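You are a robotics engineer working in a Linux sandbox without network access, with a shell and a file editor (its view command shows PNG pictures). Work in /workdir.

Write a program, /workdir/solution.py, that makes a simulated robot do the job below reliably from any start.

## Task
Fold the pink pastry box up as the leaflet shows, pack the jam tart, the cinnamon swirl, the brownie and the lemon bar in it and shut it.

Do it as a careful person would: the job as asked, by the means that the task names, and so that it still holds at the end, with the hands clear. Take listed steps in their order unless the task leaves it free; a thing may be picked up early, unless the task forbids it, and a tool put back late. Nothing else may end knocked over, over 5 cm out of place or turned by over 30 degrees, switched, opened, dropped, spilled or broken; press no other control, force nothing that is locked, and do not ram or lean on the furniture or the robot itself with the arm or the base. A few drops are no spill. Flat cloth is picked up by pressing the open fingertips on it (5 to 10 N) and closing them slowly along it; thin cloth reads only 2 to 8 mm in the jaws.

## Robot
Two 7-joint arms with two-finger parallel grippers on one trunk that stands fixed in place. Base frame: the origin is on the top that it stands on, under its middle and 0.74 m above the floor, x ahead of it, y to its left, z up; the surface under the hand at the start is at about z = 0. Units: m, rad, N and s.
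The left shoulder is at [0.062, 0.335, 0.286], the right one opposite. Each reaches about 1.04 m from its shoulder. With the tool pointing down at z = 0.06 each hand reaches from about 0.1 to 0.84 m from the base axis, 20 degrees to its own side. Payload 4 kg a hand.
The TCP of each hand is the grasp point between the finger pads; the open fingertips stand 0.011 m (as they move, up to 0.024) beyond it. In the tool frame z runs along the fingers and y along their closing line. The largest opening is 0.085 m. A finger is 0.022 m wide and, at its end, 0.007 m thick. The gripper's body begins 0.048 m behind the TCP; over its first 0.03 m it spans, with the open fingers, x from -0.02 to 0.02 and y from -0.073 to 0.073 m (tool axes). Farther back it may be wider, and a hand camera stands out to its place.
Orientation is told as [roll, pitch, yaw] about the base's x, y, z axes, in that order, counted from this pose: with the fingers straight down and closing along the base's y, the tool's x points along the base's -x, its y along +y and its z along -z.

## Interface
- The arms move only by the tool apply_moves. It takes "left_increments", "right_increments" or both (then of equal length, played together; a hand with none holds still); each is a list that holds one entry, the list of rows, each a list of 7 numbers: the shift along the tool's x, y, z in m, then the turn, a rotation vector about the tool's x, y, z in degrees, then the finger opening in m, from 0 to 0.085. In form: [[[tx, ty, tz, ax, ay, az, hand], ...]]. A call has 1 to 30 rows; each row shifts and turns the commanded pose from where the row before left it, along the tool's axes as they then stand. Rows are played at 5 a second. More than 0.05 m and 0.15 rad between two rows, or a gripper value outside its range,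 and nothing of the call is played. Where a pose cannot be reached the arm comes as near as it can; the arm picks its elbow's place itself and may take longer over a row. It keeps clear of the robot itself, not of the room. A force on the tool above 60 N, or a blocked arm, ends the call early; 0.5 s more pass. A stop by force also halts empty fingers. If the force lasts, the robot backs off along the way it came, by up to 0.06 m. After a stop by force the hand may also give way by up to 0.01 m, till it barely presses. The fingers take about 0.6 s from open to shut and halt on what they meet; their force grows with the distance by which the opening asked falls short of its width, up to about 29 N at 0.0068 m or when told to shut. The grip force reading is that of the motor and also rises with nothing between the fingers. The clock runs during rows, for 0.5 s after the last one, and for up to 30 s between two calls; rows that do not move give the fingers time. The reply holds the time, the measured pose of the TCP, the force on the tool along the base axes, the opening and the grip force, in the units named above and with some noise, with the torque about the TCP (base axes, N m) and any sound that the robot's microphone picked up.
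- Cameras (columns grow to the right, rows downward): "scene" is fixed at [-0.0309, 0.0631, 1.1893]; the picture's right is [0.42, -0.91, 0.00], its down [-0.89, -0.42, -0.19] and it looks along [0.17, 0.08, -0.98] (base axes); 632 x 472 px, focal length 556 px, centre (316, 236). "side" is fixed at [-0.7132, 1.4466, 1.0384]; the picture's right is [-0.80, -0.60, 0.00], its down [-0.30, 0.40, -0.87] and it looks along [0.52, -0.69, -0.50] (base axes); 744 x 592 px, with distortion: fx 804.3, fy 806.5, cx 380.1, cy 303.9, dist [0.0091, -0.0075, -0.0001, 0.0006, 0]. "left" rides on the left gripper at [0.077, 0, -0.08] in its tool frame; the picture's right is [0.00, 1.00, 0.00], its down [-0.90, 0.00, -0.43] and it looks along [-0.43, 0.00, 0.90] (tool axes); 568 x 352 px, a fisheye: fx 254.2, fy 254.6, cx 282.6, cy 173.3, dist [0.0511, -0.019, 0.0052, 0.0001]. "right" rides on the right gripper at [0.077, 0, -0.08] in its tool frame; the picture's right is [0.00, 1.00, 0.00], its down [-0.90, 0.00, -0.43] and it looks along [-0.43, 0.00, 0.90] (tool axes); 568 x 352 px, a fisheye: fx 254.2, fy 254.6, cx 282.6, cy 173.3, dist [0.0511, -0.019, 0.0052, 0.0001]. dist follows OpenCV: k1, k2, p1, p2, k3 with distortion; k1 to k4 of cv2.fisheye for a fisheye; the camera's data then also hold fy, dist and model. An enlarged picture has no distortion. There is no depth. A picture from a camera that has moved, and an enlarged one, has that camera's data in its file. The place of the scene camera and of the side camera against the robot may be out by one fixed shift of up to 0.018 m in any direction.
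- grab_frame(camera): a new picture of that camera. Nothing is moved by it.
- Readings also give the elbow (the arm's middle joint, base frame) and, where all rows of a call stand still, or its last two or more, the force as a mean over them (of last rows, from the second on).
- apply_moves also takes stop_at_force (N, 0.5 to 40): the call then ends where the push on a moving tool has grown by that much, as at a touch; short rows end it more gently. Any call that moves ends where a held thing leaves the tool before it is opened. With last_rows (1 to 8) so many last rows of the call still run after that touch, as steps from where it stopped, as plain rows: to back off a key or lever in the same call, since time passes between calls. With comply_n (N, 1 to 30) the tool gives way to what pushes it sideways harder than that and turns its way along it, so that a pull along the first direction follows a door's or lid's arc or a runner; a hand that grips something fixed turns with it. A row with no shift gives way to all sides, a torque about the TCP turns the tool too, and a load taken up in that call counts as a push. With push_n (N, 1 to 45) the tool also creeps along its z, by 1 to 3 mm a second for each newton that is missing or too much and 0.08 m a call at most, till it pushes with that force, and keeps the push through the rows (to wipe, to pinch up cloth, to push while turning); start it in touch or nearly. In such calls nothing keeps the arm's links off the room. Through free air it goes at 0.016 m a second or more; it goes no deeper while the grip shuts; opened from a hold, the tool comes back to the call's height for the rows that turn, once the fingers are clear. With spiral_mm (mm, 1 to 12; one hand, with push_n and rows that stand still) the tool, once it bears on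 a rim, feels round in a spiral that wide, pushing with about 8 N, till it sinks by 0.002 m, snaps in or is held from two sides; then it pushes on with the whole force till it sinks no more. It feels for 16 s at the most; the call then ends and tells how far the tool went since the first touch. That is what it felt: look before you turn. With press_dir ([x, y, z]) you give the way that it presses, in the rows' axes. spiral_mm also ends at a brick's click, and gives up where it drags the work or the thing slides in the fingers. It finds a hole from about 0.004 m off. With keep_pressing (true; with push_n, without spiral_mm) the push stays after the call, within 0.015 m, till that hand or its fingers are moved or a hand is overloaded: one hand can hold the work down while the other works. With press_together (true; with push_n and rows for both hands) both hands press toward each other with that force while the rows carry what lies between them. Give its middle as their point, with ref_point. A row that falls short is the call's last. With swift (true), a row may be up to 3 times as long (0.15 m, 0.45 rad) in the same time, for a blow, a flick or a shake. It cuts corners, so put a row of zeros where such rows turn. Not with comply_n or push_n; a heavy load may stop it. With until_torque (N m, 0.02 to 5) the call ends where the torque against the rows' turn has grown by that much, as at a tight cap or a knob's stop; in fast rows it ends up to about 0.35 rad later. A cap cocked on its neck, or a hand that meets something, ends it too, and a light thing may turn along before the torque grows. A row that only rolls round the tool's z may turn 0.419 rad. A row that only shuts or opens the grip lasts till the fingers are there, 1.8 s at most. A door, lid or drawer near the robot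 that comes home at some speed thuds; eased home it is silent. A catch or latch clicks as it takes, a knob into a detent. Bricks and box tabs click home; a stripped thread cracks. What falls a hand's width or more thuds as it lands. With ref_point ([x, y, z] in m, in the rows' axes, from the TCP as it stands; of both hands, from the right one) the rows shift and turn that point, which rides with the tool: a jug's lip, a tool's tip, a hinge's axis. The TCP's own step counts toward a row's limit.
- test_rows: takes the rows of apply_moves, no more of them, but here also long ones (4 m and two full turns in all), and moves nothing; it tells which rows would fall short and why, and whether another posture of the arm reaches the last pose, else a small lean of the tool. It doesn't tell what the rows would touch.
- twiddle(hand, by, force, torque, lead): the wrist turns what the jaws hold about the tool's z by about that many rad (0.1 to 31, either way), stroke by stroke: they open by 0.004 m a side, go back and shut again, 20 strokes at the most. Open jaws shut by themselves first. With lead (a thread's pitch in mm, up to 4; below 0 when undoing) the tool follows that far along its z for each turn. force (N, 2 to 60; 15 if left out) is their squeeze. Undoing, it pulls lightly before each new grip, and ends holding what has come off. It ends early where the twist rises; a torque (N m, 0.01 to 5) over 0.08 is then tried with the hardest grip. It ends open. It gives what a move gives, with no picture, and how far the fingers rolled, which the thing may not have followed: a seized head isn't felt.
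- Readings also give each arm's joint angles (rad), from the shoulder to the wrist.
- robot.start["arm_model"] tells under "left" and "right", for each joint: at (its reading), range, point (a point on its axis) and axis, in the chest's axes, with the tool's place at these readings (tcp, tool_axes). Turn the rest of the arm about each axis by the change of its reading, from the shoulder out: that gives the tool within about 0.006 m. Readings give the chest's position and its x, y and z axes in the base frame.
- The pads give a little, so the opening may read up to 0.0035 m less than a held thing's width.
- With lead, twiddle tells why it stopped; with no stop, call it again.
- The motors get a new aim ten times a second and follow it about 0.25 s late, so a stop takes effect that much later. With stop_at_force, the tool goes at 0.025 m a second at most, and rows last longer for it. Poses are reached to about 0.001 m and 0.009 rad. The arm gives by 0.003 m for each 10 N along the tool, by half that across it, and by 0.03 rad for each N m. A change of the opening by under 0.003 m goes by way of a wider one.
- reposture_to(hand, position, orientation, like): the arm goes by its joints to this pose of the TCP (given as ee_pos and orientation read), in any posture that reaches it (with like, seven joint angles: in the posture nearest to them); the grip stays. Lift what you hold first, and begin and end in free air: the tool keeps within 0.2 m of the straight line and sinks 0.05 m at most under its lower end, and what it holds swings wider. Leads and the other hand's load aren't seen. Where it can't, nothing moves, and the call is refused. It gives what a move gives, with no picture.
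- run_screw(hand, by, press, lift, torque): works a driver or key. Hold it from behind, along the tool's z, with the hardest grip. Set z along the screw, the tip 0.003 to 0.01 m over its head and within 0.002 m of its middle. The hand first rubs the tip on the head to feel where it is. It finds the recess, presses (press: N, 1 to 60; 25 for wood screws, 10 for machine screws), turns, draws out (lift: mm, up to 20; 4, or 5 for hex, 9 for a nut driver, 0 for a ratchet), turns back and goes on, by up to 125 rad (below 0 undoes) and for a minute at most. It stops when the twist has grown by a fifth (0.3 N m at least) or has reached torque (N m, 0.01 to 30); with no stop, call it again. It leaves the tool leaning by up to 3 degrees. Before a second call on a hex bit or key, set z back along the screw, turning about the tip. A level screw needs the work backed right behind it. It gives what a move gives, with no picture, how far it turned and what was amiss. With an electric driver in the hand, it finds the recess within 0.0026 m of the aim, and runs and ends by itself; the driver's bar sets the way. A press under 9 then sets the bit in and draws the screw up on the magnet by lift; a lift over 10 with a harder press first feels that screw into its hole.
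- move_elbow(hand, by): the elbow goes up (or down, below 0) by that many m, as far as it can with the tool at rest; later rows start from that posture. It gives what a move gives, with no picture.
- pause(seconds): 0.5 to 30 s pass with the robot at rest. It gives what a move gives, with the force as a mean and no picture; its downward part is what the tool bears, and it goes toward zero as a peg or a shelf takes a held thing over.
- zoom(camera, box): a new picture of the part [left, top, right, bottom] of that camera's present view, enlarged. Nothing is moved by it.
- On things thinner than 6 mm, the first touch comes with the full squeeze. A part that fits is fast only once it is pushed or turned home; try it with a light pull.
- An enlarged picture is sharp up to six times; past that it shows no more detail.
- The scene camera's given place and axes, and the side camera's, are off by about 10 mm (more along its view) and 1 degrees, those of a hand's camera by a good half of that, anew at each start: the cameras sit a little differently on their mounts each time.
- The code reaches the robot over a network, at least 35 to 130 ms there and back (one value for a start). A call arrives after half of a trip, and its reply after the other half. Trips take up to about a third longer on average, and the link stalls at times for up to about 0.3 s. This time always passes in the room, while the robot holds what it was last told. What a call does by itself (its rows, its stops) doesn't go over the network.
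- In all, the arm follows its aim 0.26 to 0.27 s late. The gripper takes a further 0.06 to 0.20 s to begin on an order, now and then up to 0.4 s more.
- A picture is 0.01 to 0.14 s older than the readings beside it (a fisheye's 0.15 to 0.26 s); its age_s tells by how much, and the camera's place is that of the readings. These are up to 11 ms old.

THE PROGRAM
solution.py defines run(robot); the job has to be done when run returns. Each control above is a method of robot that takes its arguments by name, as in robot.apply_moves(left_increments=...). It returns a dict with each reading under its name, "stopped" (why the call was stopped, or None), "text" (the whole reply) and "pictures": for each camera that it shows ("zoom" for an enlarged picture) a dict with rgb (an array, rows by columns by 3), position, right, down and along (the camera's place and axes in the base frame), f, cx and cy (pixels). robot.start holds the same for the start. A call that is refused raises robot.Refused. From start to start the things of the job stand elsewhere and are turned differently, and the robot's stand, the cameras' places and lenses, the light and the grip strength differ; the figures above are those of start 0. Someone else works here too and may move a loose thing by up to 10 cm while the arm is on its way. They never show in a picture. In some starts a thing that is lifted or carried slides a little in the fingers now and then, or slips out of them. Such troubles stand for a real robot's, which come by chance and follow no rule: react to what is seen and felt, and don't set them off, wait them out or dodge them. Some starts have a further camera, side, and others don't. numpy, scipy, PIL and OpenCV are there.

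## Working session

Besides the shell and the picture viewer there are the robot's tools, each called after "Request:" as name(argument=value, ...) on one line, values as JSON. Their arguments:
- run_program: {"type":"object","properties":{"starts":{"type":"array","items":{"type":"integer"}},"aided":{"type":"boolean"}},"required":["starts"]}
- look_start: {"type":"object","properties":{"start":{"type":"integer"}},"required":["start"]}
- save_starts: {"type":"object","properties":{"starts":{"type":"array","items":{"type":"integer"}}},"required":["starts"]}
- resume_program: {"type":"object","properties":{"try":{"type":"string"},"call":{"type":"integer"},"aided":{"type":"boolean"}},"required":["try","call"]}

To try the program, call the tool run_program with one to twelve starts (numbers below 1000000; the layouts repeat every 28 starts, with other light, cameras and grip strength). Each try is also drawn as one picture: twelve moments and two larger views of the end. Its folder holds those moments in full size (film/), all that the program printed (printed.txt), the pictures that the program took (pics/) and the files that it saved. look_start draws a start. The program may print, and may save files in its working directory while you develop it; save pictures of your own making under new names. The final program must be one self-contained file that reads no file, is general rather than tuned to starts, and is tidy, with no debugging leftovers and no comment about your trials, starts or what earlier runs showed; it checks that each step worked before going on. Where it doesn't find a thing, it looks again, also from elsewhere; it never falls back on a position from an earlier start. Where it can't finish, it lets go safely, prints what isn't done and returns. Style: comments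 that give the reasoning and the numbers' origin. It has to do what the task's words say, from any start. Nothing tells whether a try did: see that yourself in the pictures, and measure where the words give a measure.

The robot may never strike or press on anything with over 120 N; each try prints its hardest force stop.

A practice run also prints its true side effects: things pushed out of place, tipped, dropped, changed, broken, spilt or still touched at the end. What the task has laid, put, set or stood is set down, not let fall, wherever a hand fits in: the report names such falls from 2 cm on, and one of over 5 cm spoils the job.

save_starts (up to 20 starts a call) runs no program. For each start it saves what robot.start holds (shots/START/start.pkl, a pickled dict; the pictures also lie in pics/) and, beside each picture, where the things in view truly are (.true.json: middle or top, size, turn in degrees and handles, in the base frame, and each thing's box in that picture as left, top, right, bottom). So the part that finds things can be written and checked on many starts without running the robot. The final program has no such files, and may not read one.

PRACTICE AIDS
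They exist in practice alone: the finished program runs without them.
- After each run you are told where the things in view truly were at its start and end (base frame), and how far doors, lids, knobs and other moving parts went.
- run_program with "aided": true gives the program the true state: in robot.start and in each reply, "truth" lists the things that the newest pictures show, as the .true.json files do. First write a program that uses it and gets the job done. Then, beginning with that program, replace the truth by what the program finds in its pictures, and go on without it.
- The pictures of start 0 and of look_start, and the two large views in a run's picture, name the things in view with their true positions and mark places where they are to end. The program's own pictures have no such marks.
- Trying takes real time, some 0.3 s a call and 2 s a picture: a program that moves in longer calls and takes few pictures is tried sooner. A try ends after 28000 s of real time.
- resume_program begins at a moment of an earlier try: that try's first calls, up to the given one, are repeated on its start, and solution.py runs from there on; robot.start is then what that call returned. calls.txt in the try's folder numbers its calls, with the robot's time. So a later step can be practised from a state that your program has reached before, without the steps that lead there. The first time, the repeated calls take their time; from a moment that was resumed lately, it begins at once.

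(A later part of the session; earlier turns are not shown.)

```bash
cd /workdir && cat src/f_folds.py
```

```text
# ---------------------------------------------------------------------------- the folds

def peak_for(rest):
    """Card springs back: bent to an angle for some seconds, it rests at 0.65 of it less 8.5."""
    return (rest + 8.5) / 0.65


def holds_at(*spots):
    """Ways to stand a fingertip on one of the spots of the card."""
    return [fingertip((*spot, CARD), face, lean)[None]
            for spot in spots for lean in (0, 12, -12) for face in range(0, 360, 45)]


class Fold:
    """A job for two hands, told in the box frame. The holder's fingertip pins the box as one of
    holds has it, in line with the worker's push, or the blank would spin. Each of paths is one
    way for the worker. result has the angles to expect; the first is checked against least."""

    HOLD_FORCE = 15   # with friction of 0.4 to 0.5 on both faces, this bears the worker's 5 N twice over

    def __init__(self, holds, paths, result, least):
        self.holds, self.paths, self.result, self.least = holds, paths, result, least
        self.panel = next(iter(result))

    def options(self, job):
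        """Both hands hover, the holder sinks, the worker sinks, works and rises, the holder rises.
        Holds are left out in which the hand would touch the worker or a wall that stands."""
        angles, height = job.box.angles, job.hover_height()
        walls = border_points((0, 0, 0), changed(angles, [INDEX["back wall"], INDEX["lid"]], 0))
        walls = walls[walls[:, 2] > 20]
        angles[INDEX[self.panel]] = max(angles[INDEX[self.panel]], 25)
        for path in self.paths:
            first, last = changed(path[[0, -1]], Z, height)
            work, holds = np.array([first, first, *path, last, last]), []
            few = np.r_[0, 1, np.linspace(2, len(path) + 1, 7).round().astype(int), -2, -1]
            for hold in self.holds:
                run = hold[np.minimum(np.arange(-2, len(work) - 2).clip(0), len(hold) - 1)]
                run[[0, -1], Z] = height
                balls = hand_balls(run)
                to_walls = (length(balls[1, :, None] - walls) - RADII[HAND, None]).min(initial=np.inf)
                gap = min(gap_between(balls, hand_balls(work)).min(), to_walls if len(hold) == 1 else np.inf)
                if gap > 0:
                    holds.append((5 * max(0, 10 - gap), run[few]))
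            for arm in job.arms:
                yield Option(arm, work[few], holds, angles, 0, (self, path))

    def done(self, job):
        return job.box.angle(self.panel) >= self.least

    def try_harder(self, box):
        """Called when the fold has fallen short of least."""


class PushUp(Fold):
    """Lift a flat panel's edge by friction, then push the panel up and over with the shut fingers."""

    def __init__(self, holds, hinge, out, radius, result, least, dwell=8):
        self.hinge, self.out, self.radius, self.dwell = np.array(hinge, float), out, radius, dwell
        super().__init__(holds, [], result, least)
        self.plan(peak_for(result[self.panel]))

    def at(self, away, height):
        return front_edge((*(self.hinge + away * heading(self.out)), height), self.out + 180)

    def plan(self, peak):
        self.peak, r = min(peak, 165), self.radius
        arc = [self.at(*(0.74 * r * heading(a) + (0, CARD / 2) + CARD / 2 * heading(a - 90)))
               for a in np.linspace(50, self.peak, 9)]
        self.forth = [self.at(r + 7, 5), self.at(0.87 * r, 5), self.at(0.66 * r, 0.33 * r), *arc]
        self.back = [*arc[-2:2:-1], self.at(r + 7, 0.7 * r)]
        self.paths = [np.array(self.forth + self.back)]

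    def try_harder(self, box):
        if box.angle(self.panel) > 0.7 * self.least:
            self.plan(self.peak + (self.result[self.panel] - box.angle(self.panel)) / 0.65)

    def lying(self, box):
        # From 15 degrees on, the edge slides up the finger's face by itself.
        return box.angle(self.panel) < 15

    def lift_edge(self, job, worker):
        """Stand beside the edge, press on it with 5 N and take it along an arc to 55 degrees,
        from where it springs back to about 25."""
        out = np.append(heading(self.out + job.box.place[2]), 0)
        worker.touch_down(0)
        edge = job.in_base(self.at(self.radius, 0))
        for _ in range(3):
            beyond = (worker.pose - edge)[:3] @ out
            if not worker.feel(-out * (beyond + 9), 5):
                raise Trouble(f"the edge of the {self.panel} is not where it was seen")
            if (worker.pose - edge)[:3] @ out < 3:
                break
        worker.play([worker.pose] * 3, push=-5 * out)
        for first, last in ((0, 15), (15, 35), (35, 55)):
            # Rows of 1.6 mm let the push keep up. The first push is level, lest it lift off.
            job.swing(worker, out, self.radius, first, last, -5, 1.6, (first + last) / 2 if first else 0)
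        job.move(worker, [self.at(self.radius + 7, 0.85 * self.radius)], step=15, settle=True)

    def perform(self, job, holder, worker, path):
        job.descend(worker, path[0])
        if self.lying(job.box):
            self.lift_edge(job, worker)
            job.move(worker, path[:1], step=15)
        job.move(worker, self.forth[1:], step=8, guard=14)
        job.link.wait(self.dwell)
        job.move(worker, self.back, step=15)


class RaiseFront(PushUp):
    """The front wall is three panels in a row, which all bend as their far edge is pushed up.
    The path brings the wall to 73 and its top to 62 degrees; both spring back to about 37."""

    def __init__(self):
        super().__init__(holds_at((0, 55)), (0, -124), -90, 55,
                         {"front wall": 38, "wall top": 36, "inner wall": 5}, 25, dwell=10)

    def plan(self, peak):
        way = [(-186, 5), (-170, 6), (-155, 30), (-135, 52), (-110, 66), (-85, 74), (-60, 78), (-45, 75)]
        self.peak, self.forth = peak, [front_edge((0, v, z), 90) for v, z in way]
        self.back = [front_edge((0, v, 78), 90) for v in (-80, -150)]
        self.paths = [np.array(self.forth + self.back)]

    def lying(self, box):
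        return box.angle("front wall") + box.angle("wall top") < 15


class RollFront(Fold):
    """With open fingers, stand the front wall up, take the inner wall over the ears and down, and
    squeeze it home. A hard squeeze would hold its two tabs up by friction; light ones, each with
    a stroke downward, work them into their slots. A push on the wall's top then clicks them in."""

    # v of the inner and of the outer finger, and the height of their ends. The way in depends on
    # how the front stands: just raised, sprung back from an earlier try, or upright but loose.
    RAISED = [(-135, -195, 65), (-92, -152, 76), (-52, -112, 77), (-36, -100, 68), (-34, -98, 52), (-34, -98, 44)]
    SPRUNG = [(-46, -116, 33), (-26, -94, 42), (-12, -80, 48), (-2, -69, 49), (-34, -69, 47)]
    OVER = [(-34, -70, 44), (-36, -69, 28), (-42, -69, 17)]
    SQUEEZE = [(-48, -68.5, 18), (-64, -68.5, 18), (-64, -68.5, 13), (-48, -68.5, 13)]

    def __init__(self):
        result = {"front wall": 90, "wall top": 89, "inner wall": 91, "right side": 90, "left side": 90,
                  "right front ear": 90, "left front ear": 90}
        super().__init__(holds_at((0, 55)), [], result, 80)

    @staticmethod
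    def straddle(way, face):
        return np.array([fingertip((0, (inner + outer) / 2, z), face, grip=inner - outer) for inner, outer, z in way])

    def options(self, job):
        bent = job.box.angle("wall top") + job.box.angle("inner wall")
        way = (self.RAISED + self.OVER if bent < 75 else self.SPRUNG + self.OVER if bent < 160 else [])
        self.paths = [self.straddle(way + self.SQUEEZE, face) for face in (0, 180)]
        return super().options(job)

    def perform(self, job, holder, worker, path):
        clicks, face = job.link.clicks, path[0, YAW]
        squeeze, top = self.straddle(self.SQUEEZE, face), fingertip((0, -64.5, WALL + 12), face)
        job.descend(worker, path[0])
        for pose in path[1:-len(squeeze)]:
            job.move(worker, [pose], step=6, guard=25)
        for _ in range(3):
            for pose in [*squeeze] * 3:
                job.move(worker, [pose], step=2, settle=True)
            job.move(worker, [changed(top, GRIP, squeeze[0, GRIP])], settle=True)
            worker.set_jaws(0)
            worker.feel(-14 * UP, 3)
            worker.press(15)
            if job.link.clicks > clicks:
                return
            if worker.tip()[2] < WALL - 2:
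                break
            job.move(worker, [top, changed(top, GRIP, squeeze[0, GRIP])], settle=True)
            job.move(worker, squeeze[:1], step=5, guard=10)
        raise Trouble("the tabs have not clicked")


class FoldEar(Fold):
    """Sweep an ear round its upright crease. sign is +1 on the right, end +1 at the back. At the
    front the side is not locked yet and would give way to a high push, so there the hand turns
    with the ear, leans back and touches with its very tip, low down. At the back the fingers
    reach in only so far that their joints pass over the ear, and may face any way."""

    def __init__(self, sign, end):
        self.sign, self.end = sign, end
        name = f"{'right' if sign > 0 else 'left'} {'back' if end > 0 else 'front'} ear"
        spots = [(-45, 50), (-25, 50)] if end < 0 else [(-45, 10), (-45, -12), (-22, -25)]
        super().__init__(holds_at(*np.multiply(spots, (sign, 1))), [], {name: 86}, 76)
        self.plan(peak_for(86))

    def at(self, angle, face, outside=0):
        sense = self.sign * self.end
        along = 90 * self.end + sense * angle
        push = along + 90 * sense
        spot = (81 * self.sign, 64.5 * self.end) + 38 * heading(along) - (1 + outside) * heading(push)
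        if face is None:
            return front_edge((*spot, 12), push, 12)
        girth = abs(heading(push - face)) @ (FINGER_HALF_WIDTH, 13)   # the shut fingers are 22 by 26
        return fingertip((*(spot - girth * heading(push)), 26), face)

    def plan(self, peak):
        self.peak, self.paths = min(peak, 155), []
        for face in [None] if self.end < 0 else range(0, 180, 45):
            sweep = [self.at(angle, face) for angle in np.linspace(0, self.peak, 21)]
            path = np.array([self.at(0, face, 22), *sweep, *sweep[-2:6:-1]])
            self.paths += [path, flipped(path)]

    def try_harder(self, box):
        if box.angle(self.panel) > 0.7 * self.least:
            self.plan(self.peak + 8)

    def perform(self, job, holder, worker, path):
        job.descend(worker, path[0])
        job.move(worker, path[1:22], step=6, guard=16)
        job.link.wait(8)
        job.move(worker, path[22:], step=15)


class RaiseBack(Fold):
    """Take the raised flap between the fingers and swing lid and back wall up as one, pulling
    3 N outward so that the crease between them stays straight. That crease must stay stiff
    until the end, or the lid folds instead of lifting the wall. The lid is then laid back, for
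    its wings are folded lying and the box is packed from above."""

    RADIUS = 181   # from the back crease to the flap's

    def __init__(self):
        arc = [(67, 44) + self.RADIUS * heading(a) for a in (30, 60, 90, 45, 0)]
        way = [(260, 24, 60), (256, 30, 40), (249, 42, 12), (248.5, 44, 0)] + [(v, z, 0) for v, z in arc]
        paths = [np.array([(0, v, z, face, 0, grip) for v, z, grip in way], float) for face in (0, 180)]
        super().__init__(holds_at((0, -30), (-25, -25), (25, -25)), paths, {"back wall": 14, "flap": 40}, 0)
        self.swung = False

    def perform(self, job, holder, worker, path):
        job.descend(worker, path[0])
        job.move(worker, path[1:4], step=3)
        worker.set_jaws(0)
        if not 0.9 < worker.jaws() < 5:
            raise Trouble("the flap is not between the fingers")
        out = np.append(heading(90 + job.box.place[2]), 0)
        for first in range(0, 90, 15):
            job.swing(worker, out, self.RADIUS, first, first + 15, 3, 8, first + 7.5)
        job.link.wait(3)
        self.swung = worker.jaws() > 0.9
        for first in range(90, 0, -15):
            job.swing(worker, out, self.RADIUS, first, first - 15, 3, 8, first - 7.5)
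        worker.set_jaws(40)

    def done(self, job):
        return self.swung


class Shut(Fold):
    """The worker gets behind the lid and swings it up and over, while the holder stands on the
    front wall. The holder then bends the flap in past that wall, and the lid is pressed home.
    The flap, sprung outward, keeps it shut by rubbing on the wall."""

    HOLD_FORCE = 12
    # Angles of back wall and lid, how far below the lid's end the finger is, and its lean.
    RISE = [(16, 4, 38, 15), (24, 6, 32, 15), (35, 8, 26, 15), (48, 10, 22, 15), (62, 10, 24, 15),
            (76, 10, 30, 15), (88, 10, 37, 14)]

    def __init__(self):
        rise = [(67, 0) + WALL * heading(wall) + 127 * heading(wall + lid) - below * heading(90 - lean)
                for wall, lid, below, lean in self.RISE]
        self.rise = [front_edge((0, 268, 12), -90, 12), front_edge((0, 244, 12), -90, 15)]
        self.rise += [front_edge((0, *spot), -90, way[3]) for spot, way in zip(rise, self.RISE)]
        path = np.array(self.rise + [self.on_lid(45, 90), self.on_lid(62, 50), self.on_lid(95, 60)])
        hold = np.array([self.at_front(-62, WALL + CARD)] * len(self.rise) + [self.at_front(-105, 66)])
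        super().__init__([hold], [path], {"lid": 92, "back wall": 88, "flap": 87}, 85)

    @staticmethod
    def at_front(v, z):
        return front_edge((0, v, z), 90, 12)

    @staticmethod
    def on_lid(angle, radius):
        spot = (67, WALL + 1.5) + radius * heading(90 + angle) + CARD / 2 * heading(angle)
        return front_edge((0, *spot), -90, 14)

    def perform(self, job, holder, worker, path):
        job.descend(worker, path[0])
        job.move(worker, path[1:2], step=5)
        job.move(worker, self.rise[2:], step=8, guard=16)
        job.move(worker, [self.on_lid(a, 90) for a in (15, 30, 38)], step=4, guard=16)
        job.move(holder, [self.at_front(-64, 62), self.at_front(-105, 66)], settle=True)
        job.move(worker, [self.on_lid(*spot) for spot in ((45, 90), (52, 85), (58, 70), (62, 50))], step=4)
        job.move(holder, [self.at_front(*spot) for spot in ((-85, 66), (-75, 62), (-65, 59), (-57, 58))], step=3)
        job.move(worker, [self.on_lid(a, 50) for a in range(66, 83, 4)], step=2)
        job.move(holder, [self.at_front(-75, 62), self.at_front(-105, 80)])
        job.move(worker, [self.on_lid(86, 60)], step=3)
        worker.play(worker.line([job.in_base(self.on_lid(95, 60))], 2), stop_at_force=8)
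        job.link.wait(4)


def leaflet_steps():
    """The leaflet's steps 2 to 8, each a set of folds that may be done in any order."""
    def side(sign, name):
        result = {f"{name} side": 87, f"{name} front ear": -4, f"{name} back ear": -4}
        return PushUp(holds_at((-58 * sign, 0), (-42 * sign, 0)), (81 * sign, 0), 90 - 90 * sign, 54, result, 78)

    def wing(sign, name):
        return PushUp(holds_at((-55 * sign, 190), (-42 * sign, 190)), (77.6 * sign, 200), 90 - 90 * sign, 45.4, {f"{name} wing": 90}, 83)

    hands = ((1, "right"), (-1, "left"))
    # The flap is first bent just enough to serve as a handle. Later it is left short of square,
    # since its spring is what holds the lid shut.
    handle = PushUp(holds_at((0, 160)), (0, 248), 90, 46, {"flap": 45}, 30, dwell=3)
    flap = PushUp(holds_at((0, 140)), (0, 248), 90, 46, {"flap": 68}, 61)
    return [("put up the sides", [side(*hand) for hand in hands]),
            ("fold in the front ears", [FoldEar(sign, -1) for sign, _ in hands]),
            ("raise the front wall", [RaiseFront()]),
            ("lock the inner wall", [RollFront()]),
            ("fold in the back ears", [FoldEar(sign, 1) for sign, _ in hands]),
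            ("get hold of the lid", [handle]),
            ("raise the back wall", [RaiseBack()]),
            ("fold the lid's wings", [wing(*hand) for hand in hands]),
            ("fold the lid's flap", [flap])]
```

```bash
cd /workdir && cat src/g_job.py
```

```text
# ---------------------------------------------------------------------------- the job

class Job:
    TRIES = 4
    # Overlapping views of the table in the arms' reach, from opposed yaws so that they also
    # calibrate the cameras. The first two draw the hands back from the wall, not yet mapped.
    SURVEY = [("right", 280, -330, 70), ("left", 260, 110, 10), ("right", 400, -230, 180),
              ("right", 280, -420, 290), ("left", 400, 100, 180), ("left", 300, 150, 270)]

    def __init__(self, robot):
        self.link = Link(robot)
        self.arms = [Arm(self.link, side) for side in SHOULDERS]
        self.room, self.box = Room(), Tracker()
        self.planner = Planner(self.room, self.box, self.arms)
        self.pastries = order_of_packing()

    # -- moving the hands

    def in_base(self, poses):
        return in_base(poses, self.box.place)

    def move(self, arm, poses, **how):
        arm.go(*self.in_base(poses), **how)

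    def hover_height(self):
        return max(HOVER, border_points(self.box.place, self.box.angles)[:, 2].max() + 60)

    def hover(self, pose):
        """The pose, in the base frame, above a pose of the box frame."""
        return changed(self.in_base(pose), Z, self.hover_height())

    def descend(self, arm, pose):
        """Come down on a pose of the box frame, feeling the way from where the walls end."""
        pose = self.in_base(pose)
        arm.go(changed(pose, Z, max(pose[Z] + 15, 95)), settle=True)
        arm.go(pose, step=5, guard=10)

    def swing(self, arm, out, radius, first, last, force, step, force_angle):
        """Go on along an arc whose radius has risen from out by first degrees, pushing along it."""
        def spoke(angle):
            return np.array([out, UP]).T @ heading(angle)

        angles = np.linspace(first, last, int(np.radians(abs(last - first)) * radius / step) + 2)
        path = [arm.pose + np.append(radius * (spoke(a) - spoke(first)), np.zeros(3)) for a in angles[1:]]
        if not arm.play(path, push=force * spoke(force_angle)):
            raise Trouble(f"the {arm.side} hand was stopped on its arc")

    def travel(self, arm, goal, make_room=True):
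        other = self.planner.other(arm)
        crowded = make_room and gap_between(arm.balls(goal), other.present_balls()) < 25
        route = None if crowded else self.planner.hand_route(arm, goal)
        if route is None and make_room:
            self.park(other)
            route = self.planner.hand_route(arm, goal)
        if route is None:
            raise Trouble(f"the {arm.side} hand has no clear way")
        arm.go(*route, settle=True)

    def park(self, arm):
        """Put a hand up and out to its own side, where the other arm never needs to be."""
        aside = np.array([240, 120 * np.sign(arm.shoulder[1])])
        yaw = bearing(aside) + np.clip(arm.roll(arm.pose), 60, 300)
        self.travel(arm, np.array([*(arm.shoulder[:2] + aside), HIGH, yaw, 0, arm.pose[GRIP]]), make_room=False)

    def let_go(self):
        """Get both hands off the box, whatever they were doing."""
        for arm in self.arms:
            with contextlib.suppress(Trouble):
                if arm.jaws() > 0.9 and arm.read("gripper_force") > 3:
                    arm.set_jaws(min(85, arm.jaws() + 12))
                arm.rise(self.hover_height())

    # -- looking

    def view(self, arm):
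        return View(self.link.call("grab_frame", camera=arm.side)["pictures"][arm.side], self.box.mount(arm.side))

    def survey(self):
        """Map the table, and find the blank, the slate and the pastries."""
        for arm in self.arms:
            arm.rise(Room.CLUTTER_HEIGHT + 50)
        views = []
        for side, x, y, yaw in self.SURVEY:
            arm = self.arms[list(SHOULDERS).index(side)]
            self.travel(arm, np.array([x, y, HIGH, yaw, 0, 0.0]))
            views.append((self.view(arm), side))
        self.find_box(views, Room.GRID, np.arange(-180, 180, 4))
        pictures = [view for view, _ in views]
        self.room.learn(pictures, [placed(piece.corners, self.box.place) for piece in PIECES])
        for pastry in self.pastries:
            pastry.locate(pictures, self.room.slate, 100, SLATE_TOP, cell=2)

    def find_box(self, views, grid, yaws):
        """Seek the box's outline anywhere on grid, then fit it closely."""
        pink = wood = 0
        for view, _ in views:
            spots = grid.spots(view, CARD)
            pink, wood = pink + view.sample(view.pink, spots), wood + view.sample(view.wood, spots)
        evidence = (pink - wood) / (pink + wood + 0.3)
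        outline = border_points((0, 0, 0), self.box.angles)
        place, within, _ = grid.match([outline[OWNER == i] for i in range(len(NAMES))], yaws, evidence, -evidence, 25)
        self.box.expect_place(place, 8)
        if within < 0.3 or not any([self.box.fit(view, side, (9, 6, 4, 2.5, 2)) for view, side in views]):
            raise Trouble("the box is not in sight")

    def look(self, arm, fold=None):
        """Measure the box again with an arm's camera."""
        view = self.view(arm)
        self.box.fit(view, arm.side)
        return view

    # -- moving the box

    def drag(self, route):
        arm, (start, end), pinned = self.planner.stroke(route)
        self.travel(arm, changed(start, Z, HOVER))
        arm.go(start + np.append(12 * UP, np.zeros(3)), settle=True)
        arm.touch_down(CARD)
        # The finger grips the card a little better than the table does, by about 0.15 of the
        # push. Under the slate that margin has to be 3 N.
        force = 24 if pinned else 12
        arm.press(force, keep=True)
        shift = changed(end - start, Z, 0)
        arm.play(arm.line([arm.pose + shift], 4 if pinned else 8), push=-force * UP)
        arm.rise(HOVER + 50)
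        self.box.expect_place(self.box.place + np.append(0.8 * shift[:2], 0), 12)
        self.look(arm)

    def carry(self, route):
        arm, grip, places = self.planner.leg(route)
        other = self.planner.other(arm)
        if gap_between(arm.balls(in_base(grip, places)), other.present_balls()).min() < 40:
            self.park(other)
        self.travel(arm, self.hover(grip))
        self.look(arm)
        if length((self.box.place - places[0])[:2]) > 10:
            return
        self.descend(arm, grip)
        arm.set_jaws(0)
        if not 0.9 < arm.jaws() < 9:
            raise Trouble("no wall is between the fingers")
        places = np.vstack([places[:1], (places[:-2] + places[1:-1] + places[2:]) / 3, places[-1:]])
        arm.go(*in_base(changed(grip, GRIP, 0), places[1:]), step=20, settle=True)
        arm.set_jaws(grip[GRIP])
        arm.rise(self.hover_height())
        self.box.expect_place(places[-1], 3)
        self.look(arm)

    def bring_box(self, options):
        """Slide the box to a place where one of the options can be done, and return that one
        with its run of holds."""
        for _ in range(14):
            option, holds, route = self.planner.choose(options)
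            if len(route) == 1:
                return option, holds
            (self.carry if self.planner.grips() else self.drag)(route)
        raise Trouble("the box does not follow the hand")

    # -- the steps

    def fold(self, folds):
        """Do one of the folds, and take it off the list if it has come out well."""
        option, holds = self.bring_box([option for fold in folds for option in fold.options(self)])
        worker, holder, hold = option.arm, self.planner.other(option.arm), holds[1]
        fold, path = option.tag
        planned = self.box.place
        self.travel(holder, self.hover(hold))
        if gap_between(worker.balls(self.hover(path[0])), holder.present_balls()) < 0:
            raise Trouble("the hands are in each other's way")
        self.travel(worker, self.hover(path[0]), make_room=False)
        self.look(worker)
        if length((self.box.place - planned)[:2]) > 12:
            raise Trouble("the box has been moved")
        self.descend(holder, hold + np.append(5 * UP, np.zeros(3)))
        holder.press(fold.HOLD_FORCE, keep=True)
        if abs(holder.pose[Z] - hold[Z]) > 3:
            raise Trouble("the holder has not landed where it should")
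        # The push can drag the box along by 2 or 3 mm.
        self.box.expect_place(self.box.place, 2)
        self.look(worker)
        fold.perform(self, holder, worker, path)
        for name, angle in fold.result.items():
            self.box.expect_angle(name, angle, 5)
        for arm in (worker, holder):
            arm.rise(self.hover_height())
        self.box.expect_place(self.box.place, 3)
        self.look(worker, fold)
        if not fold.done(self):
            fold.try_harder(self.box)
            raise Trouble(f"the {fold.panel} stands at only {self.box.angle(fold.panel):.0f} degrees")
        folds.remove(fold)

    def grasps(self, pastry):
        """The best grasp for each arm and lean, each with the pose that sets the pastry down. A
        hand must lean to reach what lies close to its shoulder, and keeps that lean throughout."""
        faces = np.arange(0, 360, 20) if pastry.round else pastry.place[2] + np.array([0, 180])
        for arm, lean in itertools.product(self.arms, (0, 7, -7, 14, -14)):
            # The fingers' ends stop at half the pastry's height.
            takes = np.array([fingertip((*pastry.place[:2], pastry.foot + 9), face, lean, pastry.width) for face in faces])
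            slack = arm.slack(arm.wound(takes[:, None]), self.room, over_slate=True)[:, 0]
            costs = strain(slack, self.planner.COMFORT) + 3 * abs(lean)
            for turn in ((0, 180) if lean == 0 else (0,) if lean > 0 else (180,)):
                put = fingertip((*pastry.slot[:2], CARD + 9), pastry.slot[2] + turn, lean, pastry.width)
                if np.isfinite(costs.min()):
                    poses = np.array([put, changed(put, Z, self.hover_height())])
                    yield Option(arm, poses, [(0, None)], self.box.angles, costs.min(), takes[costs.argmin()])

    def pack(self, pastries):
        """Put the first of the pastries in its slot, and take it off the list."""
        pastry = pastries[0]
        option, _ = self.bring_box(list(self.grasps(pastry)))
        arm, put, take = option.arm, option.poses[0], option.tag
        wide, tight, loose = pastry.width + 22, pastry.width - 4, pastry.width + 5
        self.travel(arm, changed(changed(take, Z, self.hover_height()), GRIP, wide))
        planned = pastry.place
        if not pastry.locate([self.view(arm)], planned, 25, pastry.foot):
            raise Trouble(f"the {pastry.name} is not where it was")
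        take[:2] += (pastry.place - planned)[:2]
        if not pastry.round:
            take[YAW] += wrap(2 * (pastry.place - planned)[2]) / 2
        take[GRIP] = wide
        arm.go(take + np.append(25 * UP, np.zeros(3)), settle=True)
        arm.go(take, step=5, guard=8)
        # Asking for 4 mm less than its width squeezes it with 6 to 11 N.
        arm.set_jaws(tight)
        arm.go(arm.pose, settle=True)
        if abs(arm.jaws() - pastry.width) > 3:
            raise Trouble(f"the {pastry.name} is not between the fingers")
        put[GRIP] = tight
        arm.rise(self.hover_height())
        self.travel(arm, self.hover(put))
        self.look(arm)
        self.descend(arm, put + np.append(4 * UP, np.zeros(3)))
        arm.feel(-6 * UP, 2)
        arm.set_jaws(loose)
        arm.rise(self.hover_height())
        self.box.expect_place(self.box.place, 2)
        self.look(arm)
        pastries.remove(pastry)

    def attempt(self, what, step, items):
        """Call step until it has worked off all the items, each within so many tries."""
        self.planner.failed.clear()
        failures = 0
        while items:
            try:
                step(items)
                failures = 0
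            except Trouble as trouble:
                failures += 1
                print(f"While trying to {what}: {trouble}.")
                self.let_go()
                if failures == self.TRIES:
                    raise GiveUp from trouble
                self.planner.failed.append(self.box.place)

    def run(self):
        steps = [(what, self.fold, folds) for what, folds in leaflet_steps()]
        steps += [("pack the pastries", self.pack, list(self.pastries)), ("shut the lid", self.fold, [Shut()])]
        try:
            self.survey()
            while steps:
                self.attempt(*steps[0])
                steps.pop(0)
            print("The box is folded, packed and shut.")
        except (GiveUp, Trouble):
            print("Not done: " + "; ".join(step[0] for step in steps) + ".")
        self.let_go()


def run(robot):
    Job(robot).run()
```

```bash
cd /workdir && cat dev/hooks.py dev/mock.py dev/build.sh dev/last.sh dev/recs.py dev/x2.py dev/gaps.py
```

```text
# ============================ development hooks (never part of the final program)
import pickle as _pk, time as _tm, traceback as _tb, os as _os
np.set_printoptions(precision=1, suppress=True, linewidth=220)
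_LOG = open("log.txt", "w")
_T0 = _tm.time()
TRUTH = {}
_print = print
FRESH = set()
_S = {"clock": 0, "n": 0}
_SHORT = dict(zip(NAMES, "b Rs Ls Rfe Lfe F T I Rbe Lbe B L Rw Lw Fl".split()))
_TN = {"right wing": "right lid wing", "left wing": "left lid wing", "flap": "lid flap"}
USE_TRUTH = globals().get("USE_TRUTH", False)
TRIES = globals().get("TRIES")
if TRIES:
    Job.TRIES = TRIES
STOP_AFTER = globals().get("STOP_AFTER")


def log(*a):
    _print(f"[{_S['clock']:.0f} #{_S['n']}]", *a, file=_LOG, flush=True)


def print_(*a, _p=print):
    log("PRINT", *a)


def _take(r):
    _S["clock"] = r.get("clock", _S["clock"])
    if r.get("truth"):
        FRESH.clear()
    for t in r.get("truth") or []:
        TRUTH[t["name"]] = t
        FRESH.add(t["name"])


def true_state():
    b = TRUTH.get("pink pastry box")
    if not b:
        return None
    ang = [b["tilt"]] + [TRUTH.get("pink pastry box " + _TN.get(n, n), {}).get("now", 0) for n in NAMES[1:]]
    return np.array([b["centre"][0] * 1000, b["centre"][1] * 1000, b["yaw"]]), np.array(ang, float)


def angs(a, skip=(0, 90)):
    return " ".join(f"{_SHORT[n]}={x:.0f}" for n, x in zip(NAMES, a) if min(abs(x - s) for s in skip) > 1.6)


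_call = Link.call


def call(self, control, **kw):
    r = _call(self, control, **kw)
    _S["n"] += 1
    _take(r)
    for l in r.get("text", "").split("\n"):
        if any(w in l for w in ("out of reach", "passed its limit", "blocked", "left the", "slip", "heard")) and not l.startswith("truth"):
            log("   TXT", l[:230])
    if VERBOSE and any(v in str(_S.get("tag")) for v in VERBOSE) and control != "grab_frame" and true_state():
        job, t = _S["job"], true_state()
        for arm in job.arms:
            if f"{arm.side}_increments" in kw or (control == "pause" and arm is _S.get("last")):
                _S["last"] = arm
                ax = Rotation.from_euler("xyz", arm.read("orientation")).as_matrix() * [-1, 1, -1]
                tip = 1000 * arm.read("ee_pos") + ax[:, 2] * overhang(arm.jaws())
                log("    ", arm.side[0], local(tip, t[0]), "F", turned(arm.read("force"), -t[0][2]), f"g {arm.jaws():.1f}/{float(arm.read('gripper_force')):.0f}",
                    angs(t[1], (0,)) if t[1].round().tolist() != _S.get("ang") else "", "STOP" if r["stopped"] else "")
                _S["ang"] = t[1].round().tolist()
    return r


VERBOSE = globals().get("VERBOSE", ())
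Link.call = call
_view = Job.view
RECORDS = open("records.pkl", "wb")


def view(self, arm):
    v = _view(self, arm)
    p = dict(v.picture)
    p["rgb"] = cv2.imencode(".png", np.asarray(p["rgb"]))[1]
    _pk.dump(dict(picture=p, side=arm.side, state=self.box.state.copy(), cover=self.box.cover.copy(), truth=true_state(),
                  things={k: TRUTH[k] for k in TRUTH if "pink" not in k}, n=_S["n"], tag=_S.get("tag"), pose=arm.pose.copy(),
                  caller=[f.name for f in _tb.extract_stack()[-6:-1]]), RECORDS)
    RECORDS.flush()
    return v


Job.view = view
_look = Job.look


def look(self, arm, *a, **k):
    v = _look(self, arm, *a, **k)
    t = true_state()
    if t is None:
        log("  look", arm.side[0], self.box.place, angs(self.box.angles))
        return v
    e = self.box.place - t[0]
    e[2] = wrap(e[2])
    e[:2] = turned(e[:2], -t[0][2])
    d = self.box.angles - t[1]
    log("  look", arm.side[0], "err", e, "|", angs(t[1]), "| off", " ".join(f"{_SHORT[n]}{x:+.0f}" for n, x in zip(NAMES, d) if abs(x) > 3))
    if USE_TRUTH:
        if length(e[:2]) > USE_TRUTH and t[1][0] < 2:
            self.box.expect_place(t[0], 1)
        for n, x in zip(NAMES[1:], t[1][1:]):
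            self.box.expect_angle(n, x, 2)
    return v


Job.look = look


def _wrap_log(cls, name, show):
    old = getattr(cls, name)

    def new(self, *a, **k):
        t = _tm.process_time()
        r = old(self, *a, **k)
        log(show(self, a, r), f"({_tm.process_time() - t:.1f}s)")
        return r
    setattr(cls, name, new)


def _opt(self, a, r):
    o, h, route = r
    tag = o.tag[0].panel if isinstance(o.tag, tuple) else f"take {o.tag}"
    _S["tag"] = tag
    return f"choose {tag} {o.arm.side[0]} {o.poses[1][3:5]} hold {None if h is None else h[1][[0, 1, 3, 4]]} {route[0]} -> {route[-1] if len(route) > 1 else 'stay'}"


_wrap_log(Planner, "choose", _opt)
_wrap_log(Planner, "leg", lambda s, a, r: f" leg {r[0].side[0]} {r[1][[0, 1, 3]]} {len(r[2])}/{len(a[0])}")
_wrap_log(Job, "survey", lambda s, a, r: f"survey {s.box.place} slate {s.room.slate} {[p.place for p in s.pastries]}")
_survey = Job.survey


RESUME = globals().get("RESUME")   # (run folder, call, first step)


def survey(self):
    _S["job"] = self
    if RESUME:
        d = _pk.load(open(f"/workdir/runs/{RESUME[0]}/room.pkl", "rb"))
        self.room.obstacles, self.room.slate = d["obstacles"], d["slate"]
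        _pk.dump(d, open("room.pkl", "wb"))
        for p, q in zip(self.pastries, d["pastries"]):
            p.place = q
        with open(f"/workdir/runs/{RESUME[0]}/records.pkl", "rb") as f, contextlib.suppress(EOFError):
            while True:
                r = _pk.load(f)
                if r["n"] > RESUME[1]:
                    break
                self.box.state[:], self.box.cover, rec = r["state"], r["cover"], r
        t = rec["truth"]
        if t:
            for n, x in zip(NAMES, t[1]):
                TRUTH.setdefault("pink pastry box " + _TN.get(n, n), {"now": x})
            t = true_state() or t
            self.box.expect_place(t[0], 1)
            for n, x in zip(NAMES[1:], t[1][1:]):
                self.box.expect_angle(n, x, 2)
        _S["skip"] = True
        _S["n"] = RESUME[1]
        return
    _survey(self)
    _pk.dump(dict(obstacles={k: (v[0].astype("f4"), v[1]) for k, v in self.room.obstacles.items()}, slate=self.room.slate, box=self.box.place,
                  pastries=[p.place for p in self.pastries], truth=dict(TRUTH), poses=[a.pose for a in self.arms]), open("room.pkl", "wb"))
    if STOP_AFTER == "survey":
        raise GiveUp


Job.survey = survey
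_locate = Pastry.locate


def locate(self, *a, **k):
    r = _locate(self, *a, **k)
    t = TRUTH.get(self.name)
    if t:
        tp = np.array([t["centre"][0] * 1000, t["centre"][1] * 1000, t["yaw"]])
        e = None if self.place is None else np.append((self.place - tp)[:2], 0 if self.round else wrap(2 * (self.place - tp)[2]) / 2)
        log("  locate", self.name, r, "err", e, "true", tp, t["centre"][2], t["tilt"])
        if USE_TRUTH and (not r or length(e[:2]) > 4 or abs(e[2]) > 8):
            self.place, r = tp, True
    else:
        log("  locate", self.name, r, self.place)
    return r


Pastry.locate = locate
_attempt = Job.attempt


def attempt(self, what, *a):
    if _S.get("skip") and RESUME[2] not in what:
        return
    _S["skip"] = False
    log("==", what, f"real {_tm.time() - _T0:.0f}")
    _attempt(self, what, *a)
    if STOP_AFTER and STOP_AFTER in what:
        raise GiveUp


Job.attempt = attempt
print = print_


def run(robot):
    _take(robot.start)
    try:
        job = Job(robot)
        job.run()
    except Exception:
        log(_tb.format_exc())
        return
    log("END", f"real {_tm.time() - _T0:.0f}")
    t = true_state()
    if t:
        log(angs(t[1]), {p.name: (local(np.array(TRUTH[p.name]["centre"]) * 1000, t[0]).round().tolist(), TRUTH[p.name]["tilt"]) for p in job.pastries})
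# kinematic dry run of the planning: python3 dev/mock.py [-v] starts...
import pickle,sys,time,glob,json,os
_dir=os.getcwd()
open('/tmp/prog.py','w').write("".join(open(f).read() for f in sorted(glob.glob('src/?_*.py'))))
exec(compile(open('/tmp/prog.py').read(),'/tmp/prog.py','exec'))
np.set_printoptions(precision=0,suppress=True,linewidth=200)
ROOMS=pickle.load(open('dev/rooms0.pkl','rb'))
VERB='-v' in sys.argv
class Bot:
    class Refused(Exception): pass
S={}
def setup(job,s):
    r=ROOMS[s];G=Room.GRID;room=job.room
    corners=cv2.boxPoints(cv2.minAreaRect(G.xy[r['free']].astype('f4')))
    table=G.drawn([corners])>0
    a,b=sorted(corners[np.argsort(corners[:,0])[2:]],key=lambda c:c[1])
    room.obstacles['wall']=((G.xy-a)@heading(bearing(b-a)+90),np.inf)
    room.obstacles['near edge']=(G.xy[...,0]+70,CARD)
    hole=ndimage.binary_opening(table&~r['free']&(G.xy[...,0]>200)&(G.xy[...,1]>-100),np.ones((16,16)))
    hole=ndimage.binary_dilation(hole,iterations=3)&~r['free']
    room.obstacles['clutter']=(room._distances((hole|~table)&(G.xy[...,0]>=90)),room.CLUTTER_HEIGHT)
    room.move_slate(r['slate']);job.box.expect_place(r['box'],1)
    for p in job.pastries: p.place=r['pastries'][p.name].copy()
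def read(self,key):
    if not hasattr(self,'axes'): return np.array(self.link.readings[f'{self.side}_{key}'],float)
    if key=='ee_pos': return self.pose[:3]/1000
    if key=='elbow': return self.balls(self.pose)[len(HAND_BALLS)+2]/1000
    return np.array(0.)
_sync=Arm.sync
def sync(self):
    if not hasattr(self,'axes'): _sync(self)
def play(self,path,push=None,**o):
    job=S['job'];P=np.array(path);S['rows']+=len(P);S['calls']+=1+(len(P)-1)//30
    span=length(self.to_wrist(P));roll=self.roll(P)
    if span.min()<245 or span.max()>735 or roll.min()<5 or roll.max()>355:
        raise Trouble(f'MOCK short {self.side} span {span.min():.0f} {span.max():.0f} roll {roll.min():.0f} {roll.max():.0f} {P[-1]}')
    B=self.balls(P);oth=job.planner.other(self).present_balls()
    g=gap_between(B,oth).min()
    if g<-12: S['warn'].append(f'{S["tag"]}: arms {g:.0f}')
    for kind,gap in job.room.gaps(B):
        m=(gap-RADII)[...,slice(None) if kind in('wall','clutter') else HAND].min()
        if m<-3 and kind!='slate': S['warn'].append(f'{S["tag"]}: {kind} {m:.0f}')
    self.pose=P[-1].copy();self.axes=tool_axes(self.pose);return True
def touch_down(self,h): self.pose[Z]+=h-self.tip()[2]
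def jaws(self): return S['w'] if self.pose[GRIP]>20 else 2.
def press(self,f,keep=False):
    if keep and self.tip()[2]<12: touch_down(self,CARD)
    elif keep: self.pose[Z]-=5
Arm.read,Arm.sync,Arm.play,Arm.touch_down,Arm.jaws,Arm.press=read,sync,play,touch_down,jaws,press
Arm.feel=lambda self,shift,f:self.play([self.pose+np.append(shift,[0,0,0])])
PushUp.lift_edge=lambda *a:None
RollFront.done=lambda *a:True
Link.wait=lambda *a:None
Job.view=lambda s,a:None
Job.look=lambda s,*a,**k:S.__setitem__('pics',S['pics']+1)
def locate(self,*a,**k): S['w']=self.width;return True
Pastry.locate=locate
_choose=Planner.choose
def choose(self,options):
    t=time.time();o,h,route=_choose(self,options)
    S['tag']=o.tag[0].panel if isinstance(o.tag,tuple) else 'take'
    if len(route)>1: S['moves']+=1
    if VERB: print('  ',S['tag'],o.arm.side[0],o.poses[1][3:5],None if h is None else h[1][[0,1,3,4]],route[0],route[-1] if len(route)>1 else 'stay',f'{time.time()-t:.1f}s')
    return o,h,route
Planner.choose=choose
if os.path.exists('dev/mock_extra.py'): exec(open('dev/mock_extra.py').read())
def one(s):
    r=Bot();r.start=pickle.load(open(f'shots/{s}/start.pkl','rb'))
    job=Job(r);S.update(job=job,rows=0,calls=0,pics=0,moves=0,warn=[],tag='survey',w=0)
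    def survey():
        setup(job,s)
        for side,x,y,yaw in job.SURVEY:
            a=job.arms[list(SHOULDERS).index(side)];a.pose=np.array([x,y,HIGH,yaw,0,0.]);a.axes=tool_axes(a.pose)
    job.survey=survey
    t=time.time();print(f'--- {s}',end=' ' if not VERB else '\n');job.run()
    print('   ',{k:S[k] for k in('rows','calls','pics','moves')},f'{time.time()-t:.0f}s',sorted(set(S['warn']))[:6],flush=True)
if __name__=='__main__':
    for s in [int(a) for a in sys.argv[1:] if a[0]!='-'] or range(28): one(s)
#!/bin/bash
# build.sh final | build.sh "PYTHON SETTINGS"
cd /workdir
if [ "$1" = final ]; then cat src/?_*.py > solution.py; else (cat src/?_*.py; echo; echo "$1"; cat dev/hooks.py; [ -n "$2" ] && cat $2) > solution.py; fi
python3 -m py_compile solution.py && wc -l solution.py
#!/bin/bash
ls -d /workdir/runs/* | tail -1
import pickle,cv2,numpy as np
def records(run):
    out=[]
    with open(f'/workdir/runs/{run}/records.pkl','rb') as f:
        while True:
            try: r=pickle.load(f)
            except Exception: break
            r['picture']['rgb']=cv2.imdecode(r['picture']['rgb'],1);out.append(r)
    return out
if __name__=='__main__':
    import sys
    R=[r for r in records(sys.argv[1]) if r['n'] in map(int,sys.argv[2:])]
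    ims=[r['picture']['rgb'][...,::-1].copy() for r in R]
    for im,r in zip(ims,R): cv2.putText(im,str(r['n']),(5,20),0,.7,(0,255,255),2)
    c=min(3,len(ims));ims+=[0*ims[0]]*(-len(ims)%c)
    cv2.imwrite('/tmp/v.png',np.vstack([np.hstack(ims[i:i+c]) for i in range(0,len(ims),c)]))

_perform = RollFront.perform
def perform(self, job, holder, worker, path):
    if not _S.get("once"):
        _S["once"] = 1
        job.descend(worker, path[0])
        for pose in path[1:9]:
            job.move(worker, [pose], step=6, guard=25)
        job.move(worker, self.straddle([(-25, -85, 25), (-25, -85, 70)], path[0, YAW]), step=10)
        return
    _perform(self, job, holder, worker, path)


RollFront.perform = perform
_attempt2 = Job.attempt
def attempt(self, what, *a):
    global VERBOSE
    _attempt2(self, what, *a)
Job.attempt = attempt
import glob,sys
exec("".join(open(f).read() for f in sorted(glob.glob('src/?_*.py'))))
np.set_printoptions(precision=0,suppress=True,linewidth=200)
ang=np.zeros(len(NAMES))
for what,folds in leaflet_steps():
    fo=folds[0]
    walls=border_points((0,0,0),ang);walls=walls[walls[:,2]>20]
    spots={tuple(np.round(h[0,:2]+24*tool_axes(h[0])[:2,2])) for h in fo.holds}
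    if 'ear' in fo.panel: spots=[(u,v) for u in(-55,-45,-35,-20) for v in ((50,30) if 'front' in fo.panel else (-40,-25,-10,10,30))]
    for pi,path in enumerate(fo.paths):
        work=hand_balls(np.array([changed(path[0],Z,150),*path,changed(path[-1],Z,150)]))
        for sp in spots:
            o=[]
            for h in holds_at(sp):
                b=hand_balls(h);g=gap_between(b,work).min();w=(length(b[0,:,None]-walls)-RADII[HAND,None]).min(initial=99)
                if g>2 and w>3:o.append(f'{h[0,3]:.0f}/{h[0,4]:.0f}:{min(g,w):.0f}')
            print(fo.panel,pi,np.array(sp),len(o),' '.join(o[:10]))
    for f in folds:
        for n,a in f.result.items(): ang[INDEX[n]]=a
```

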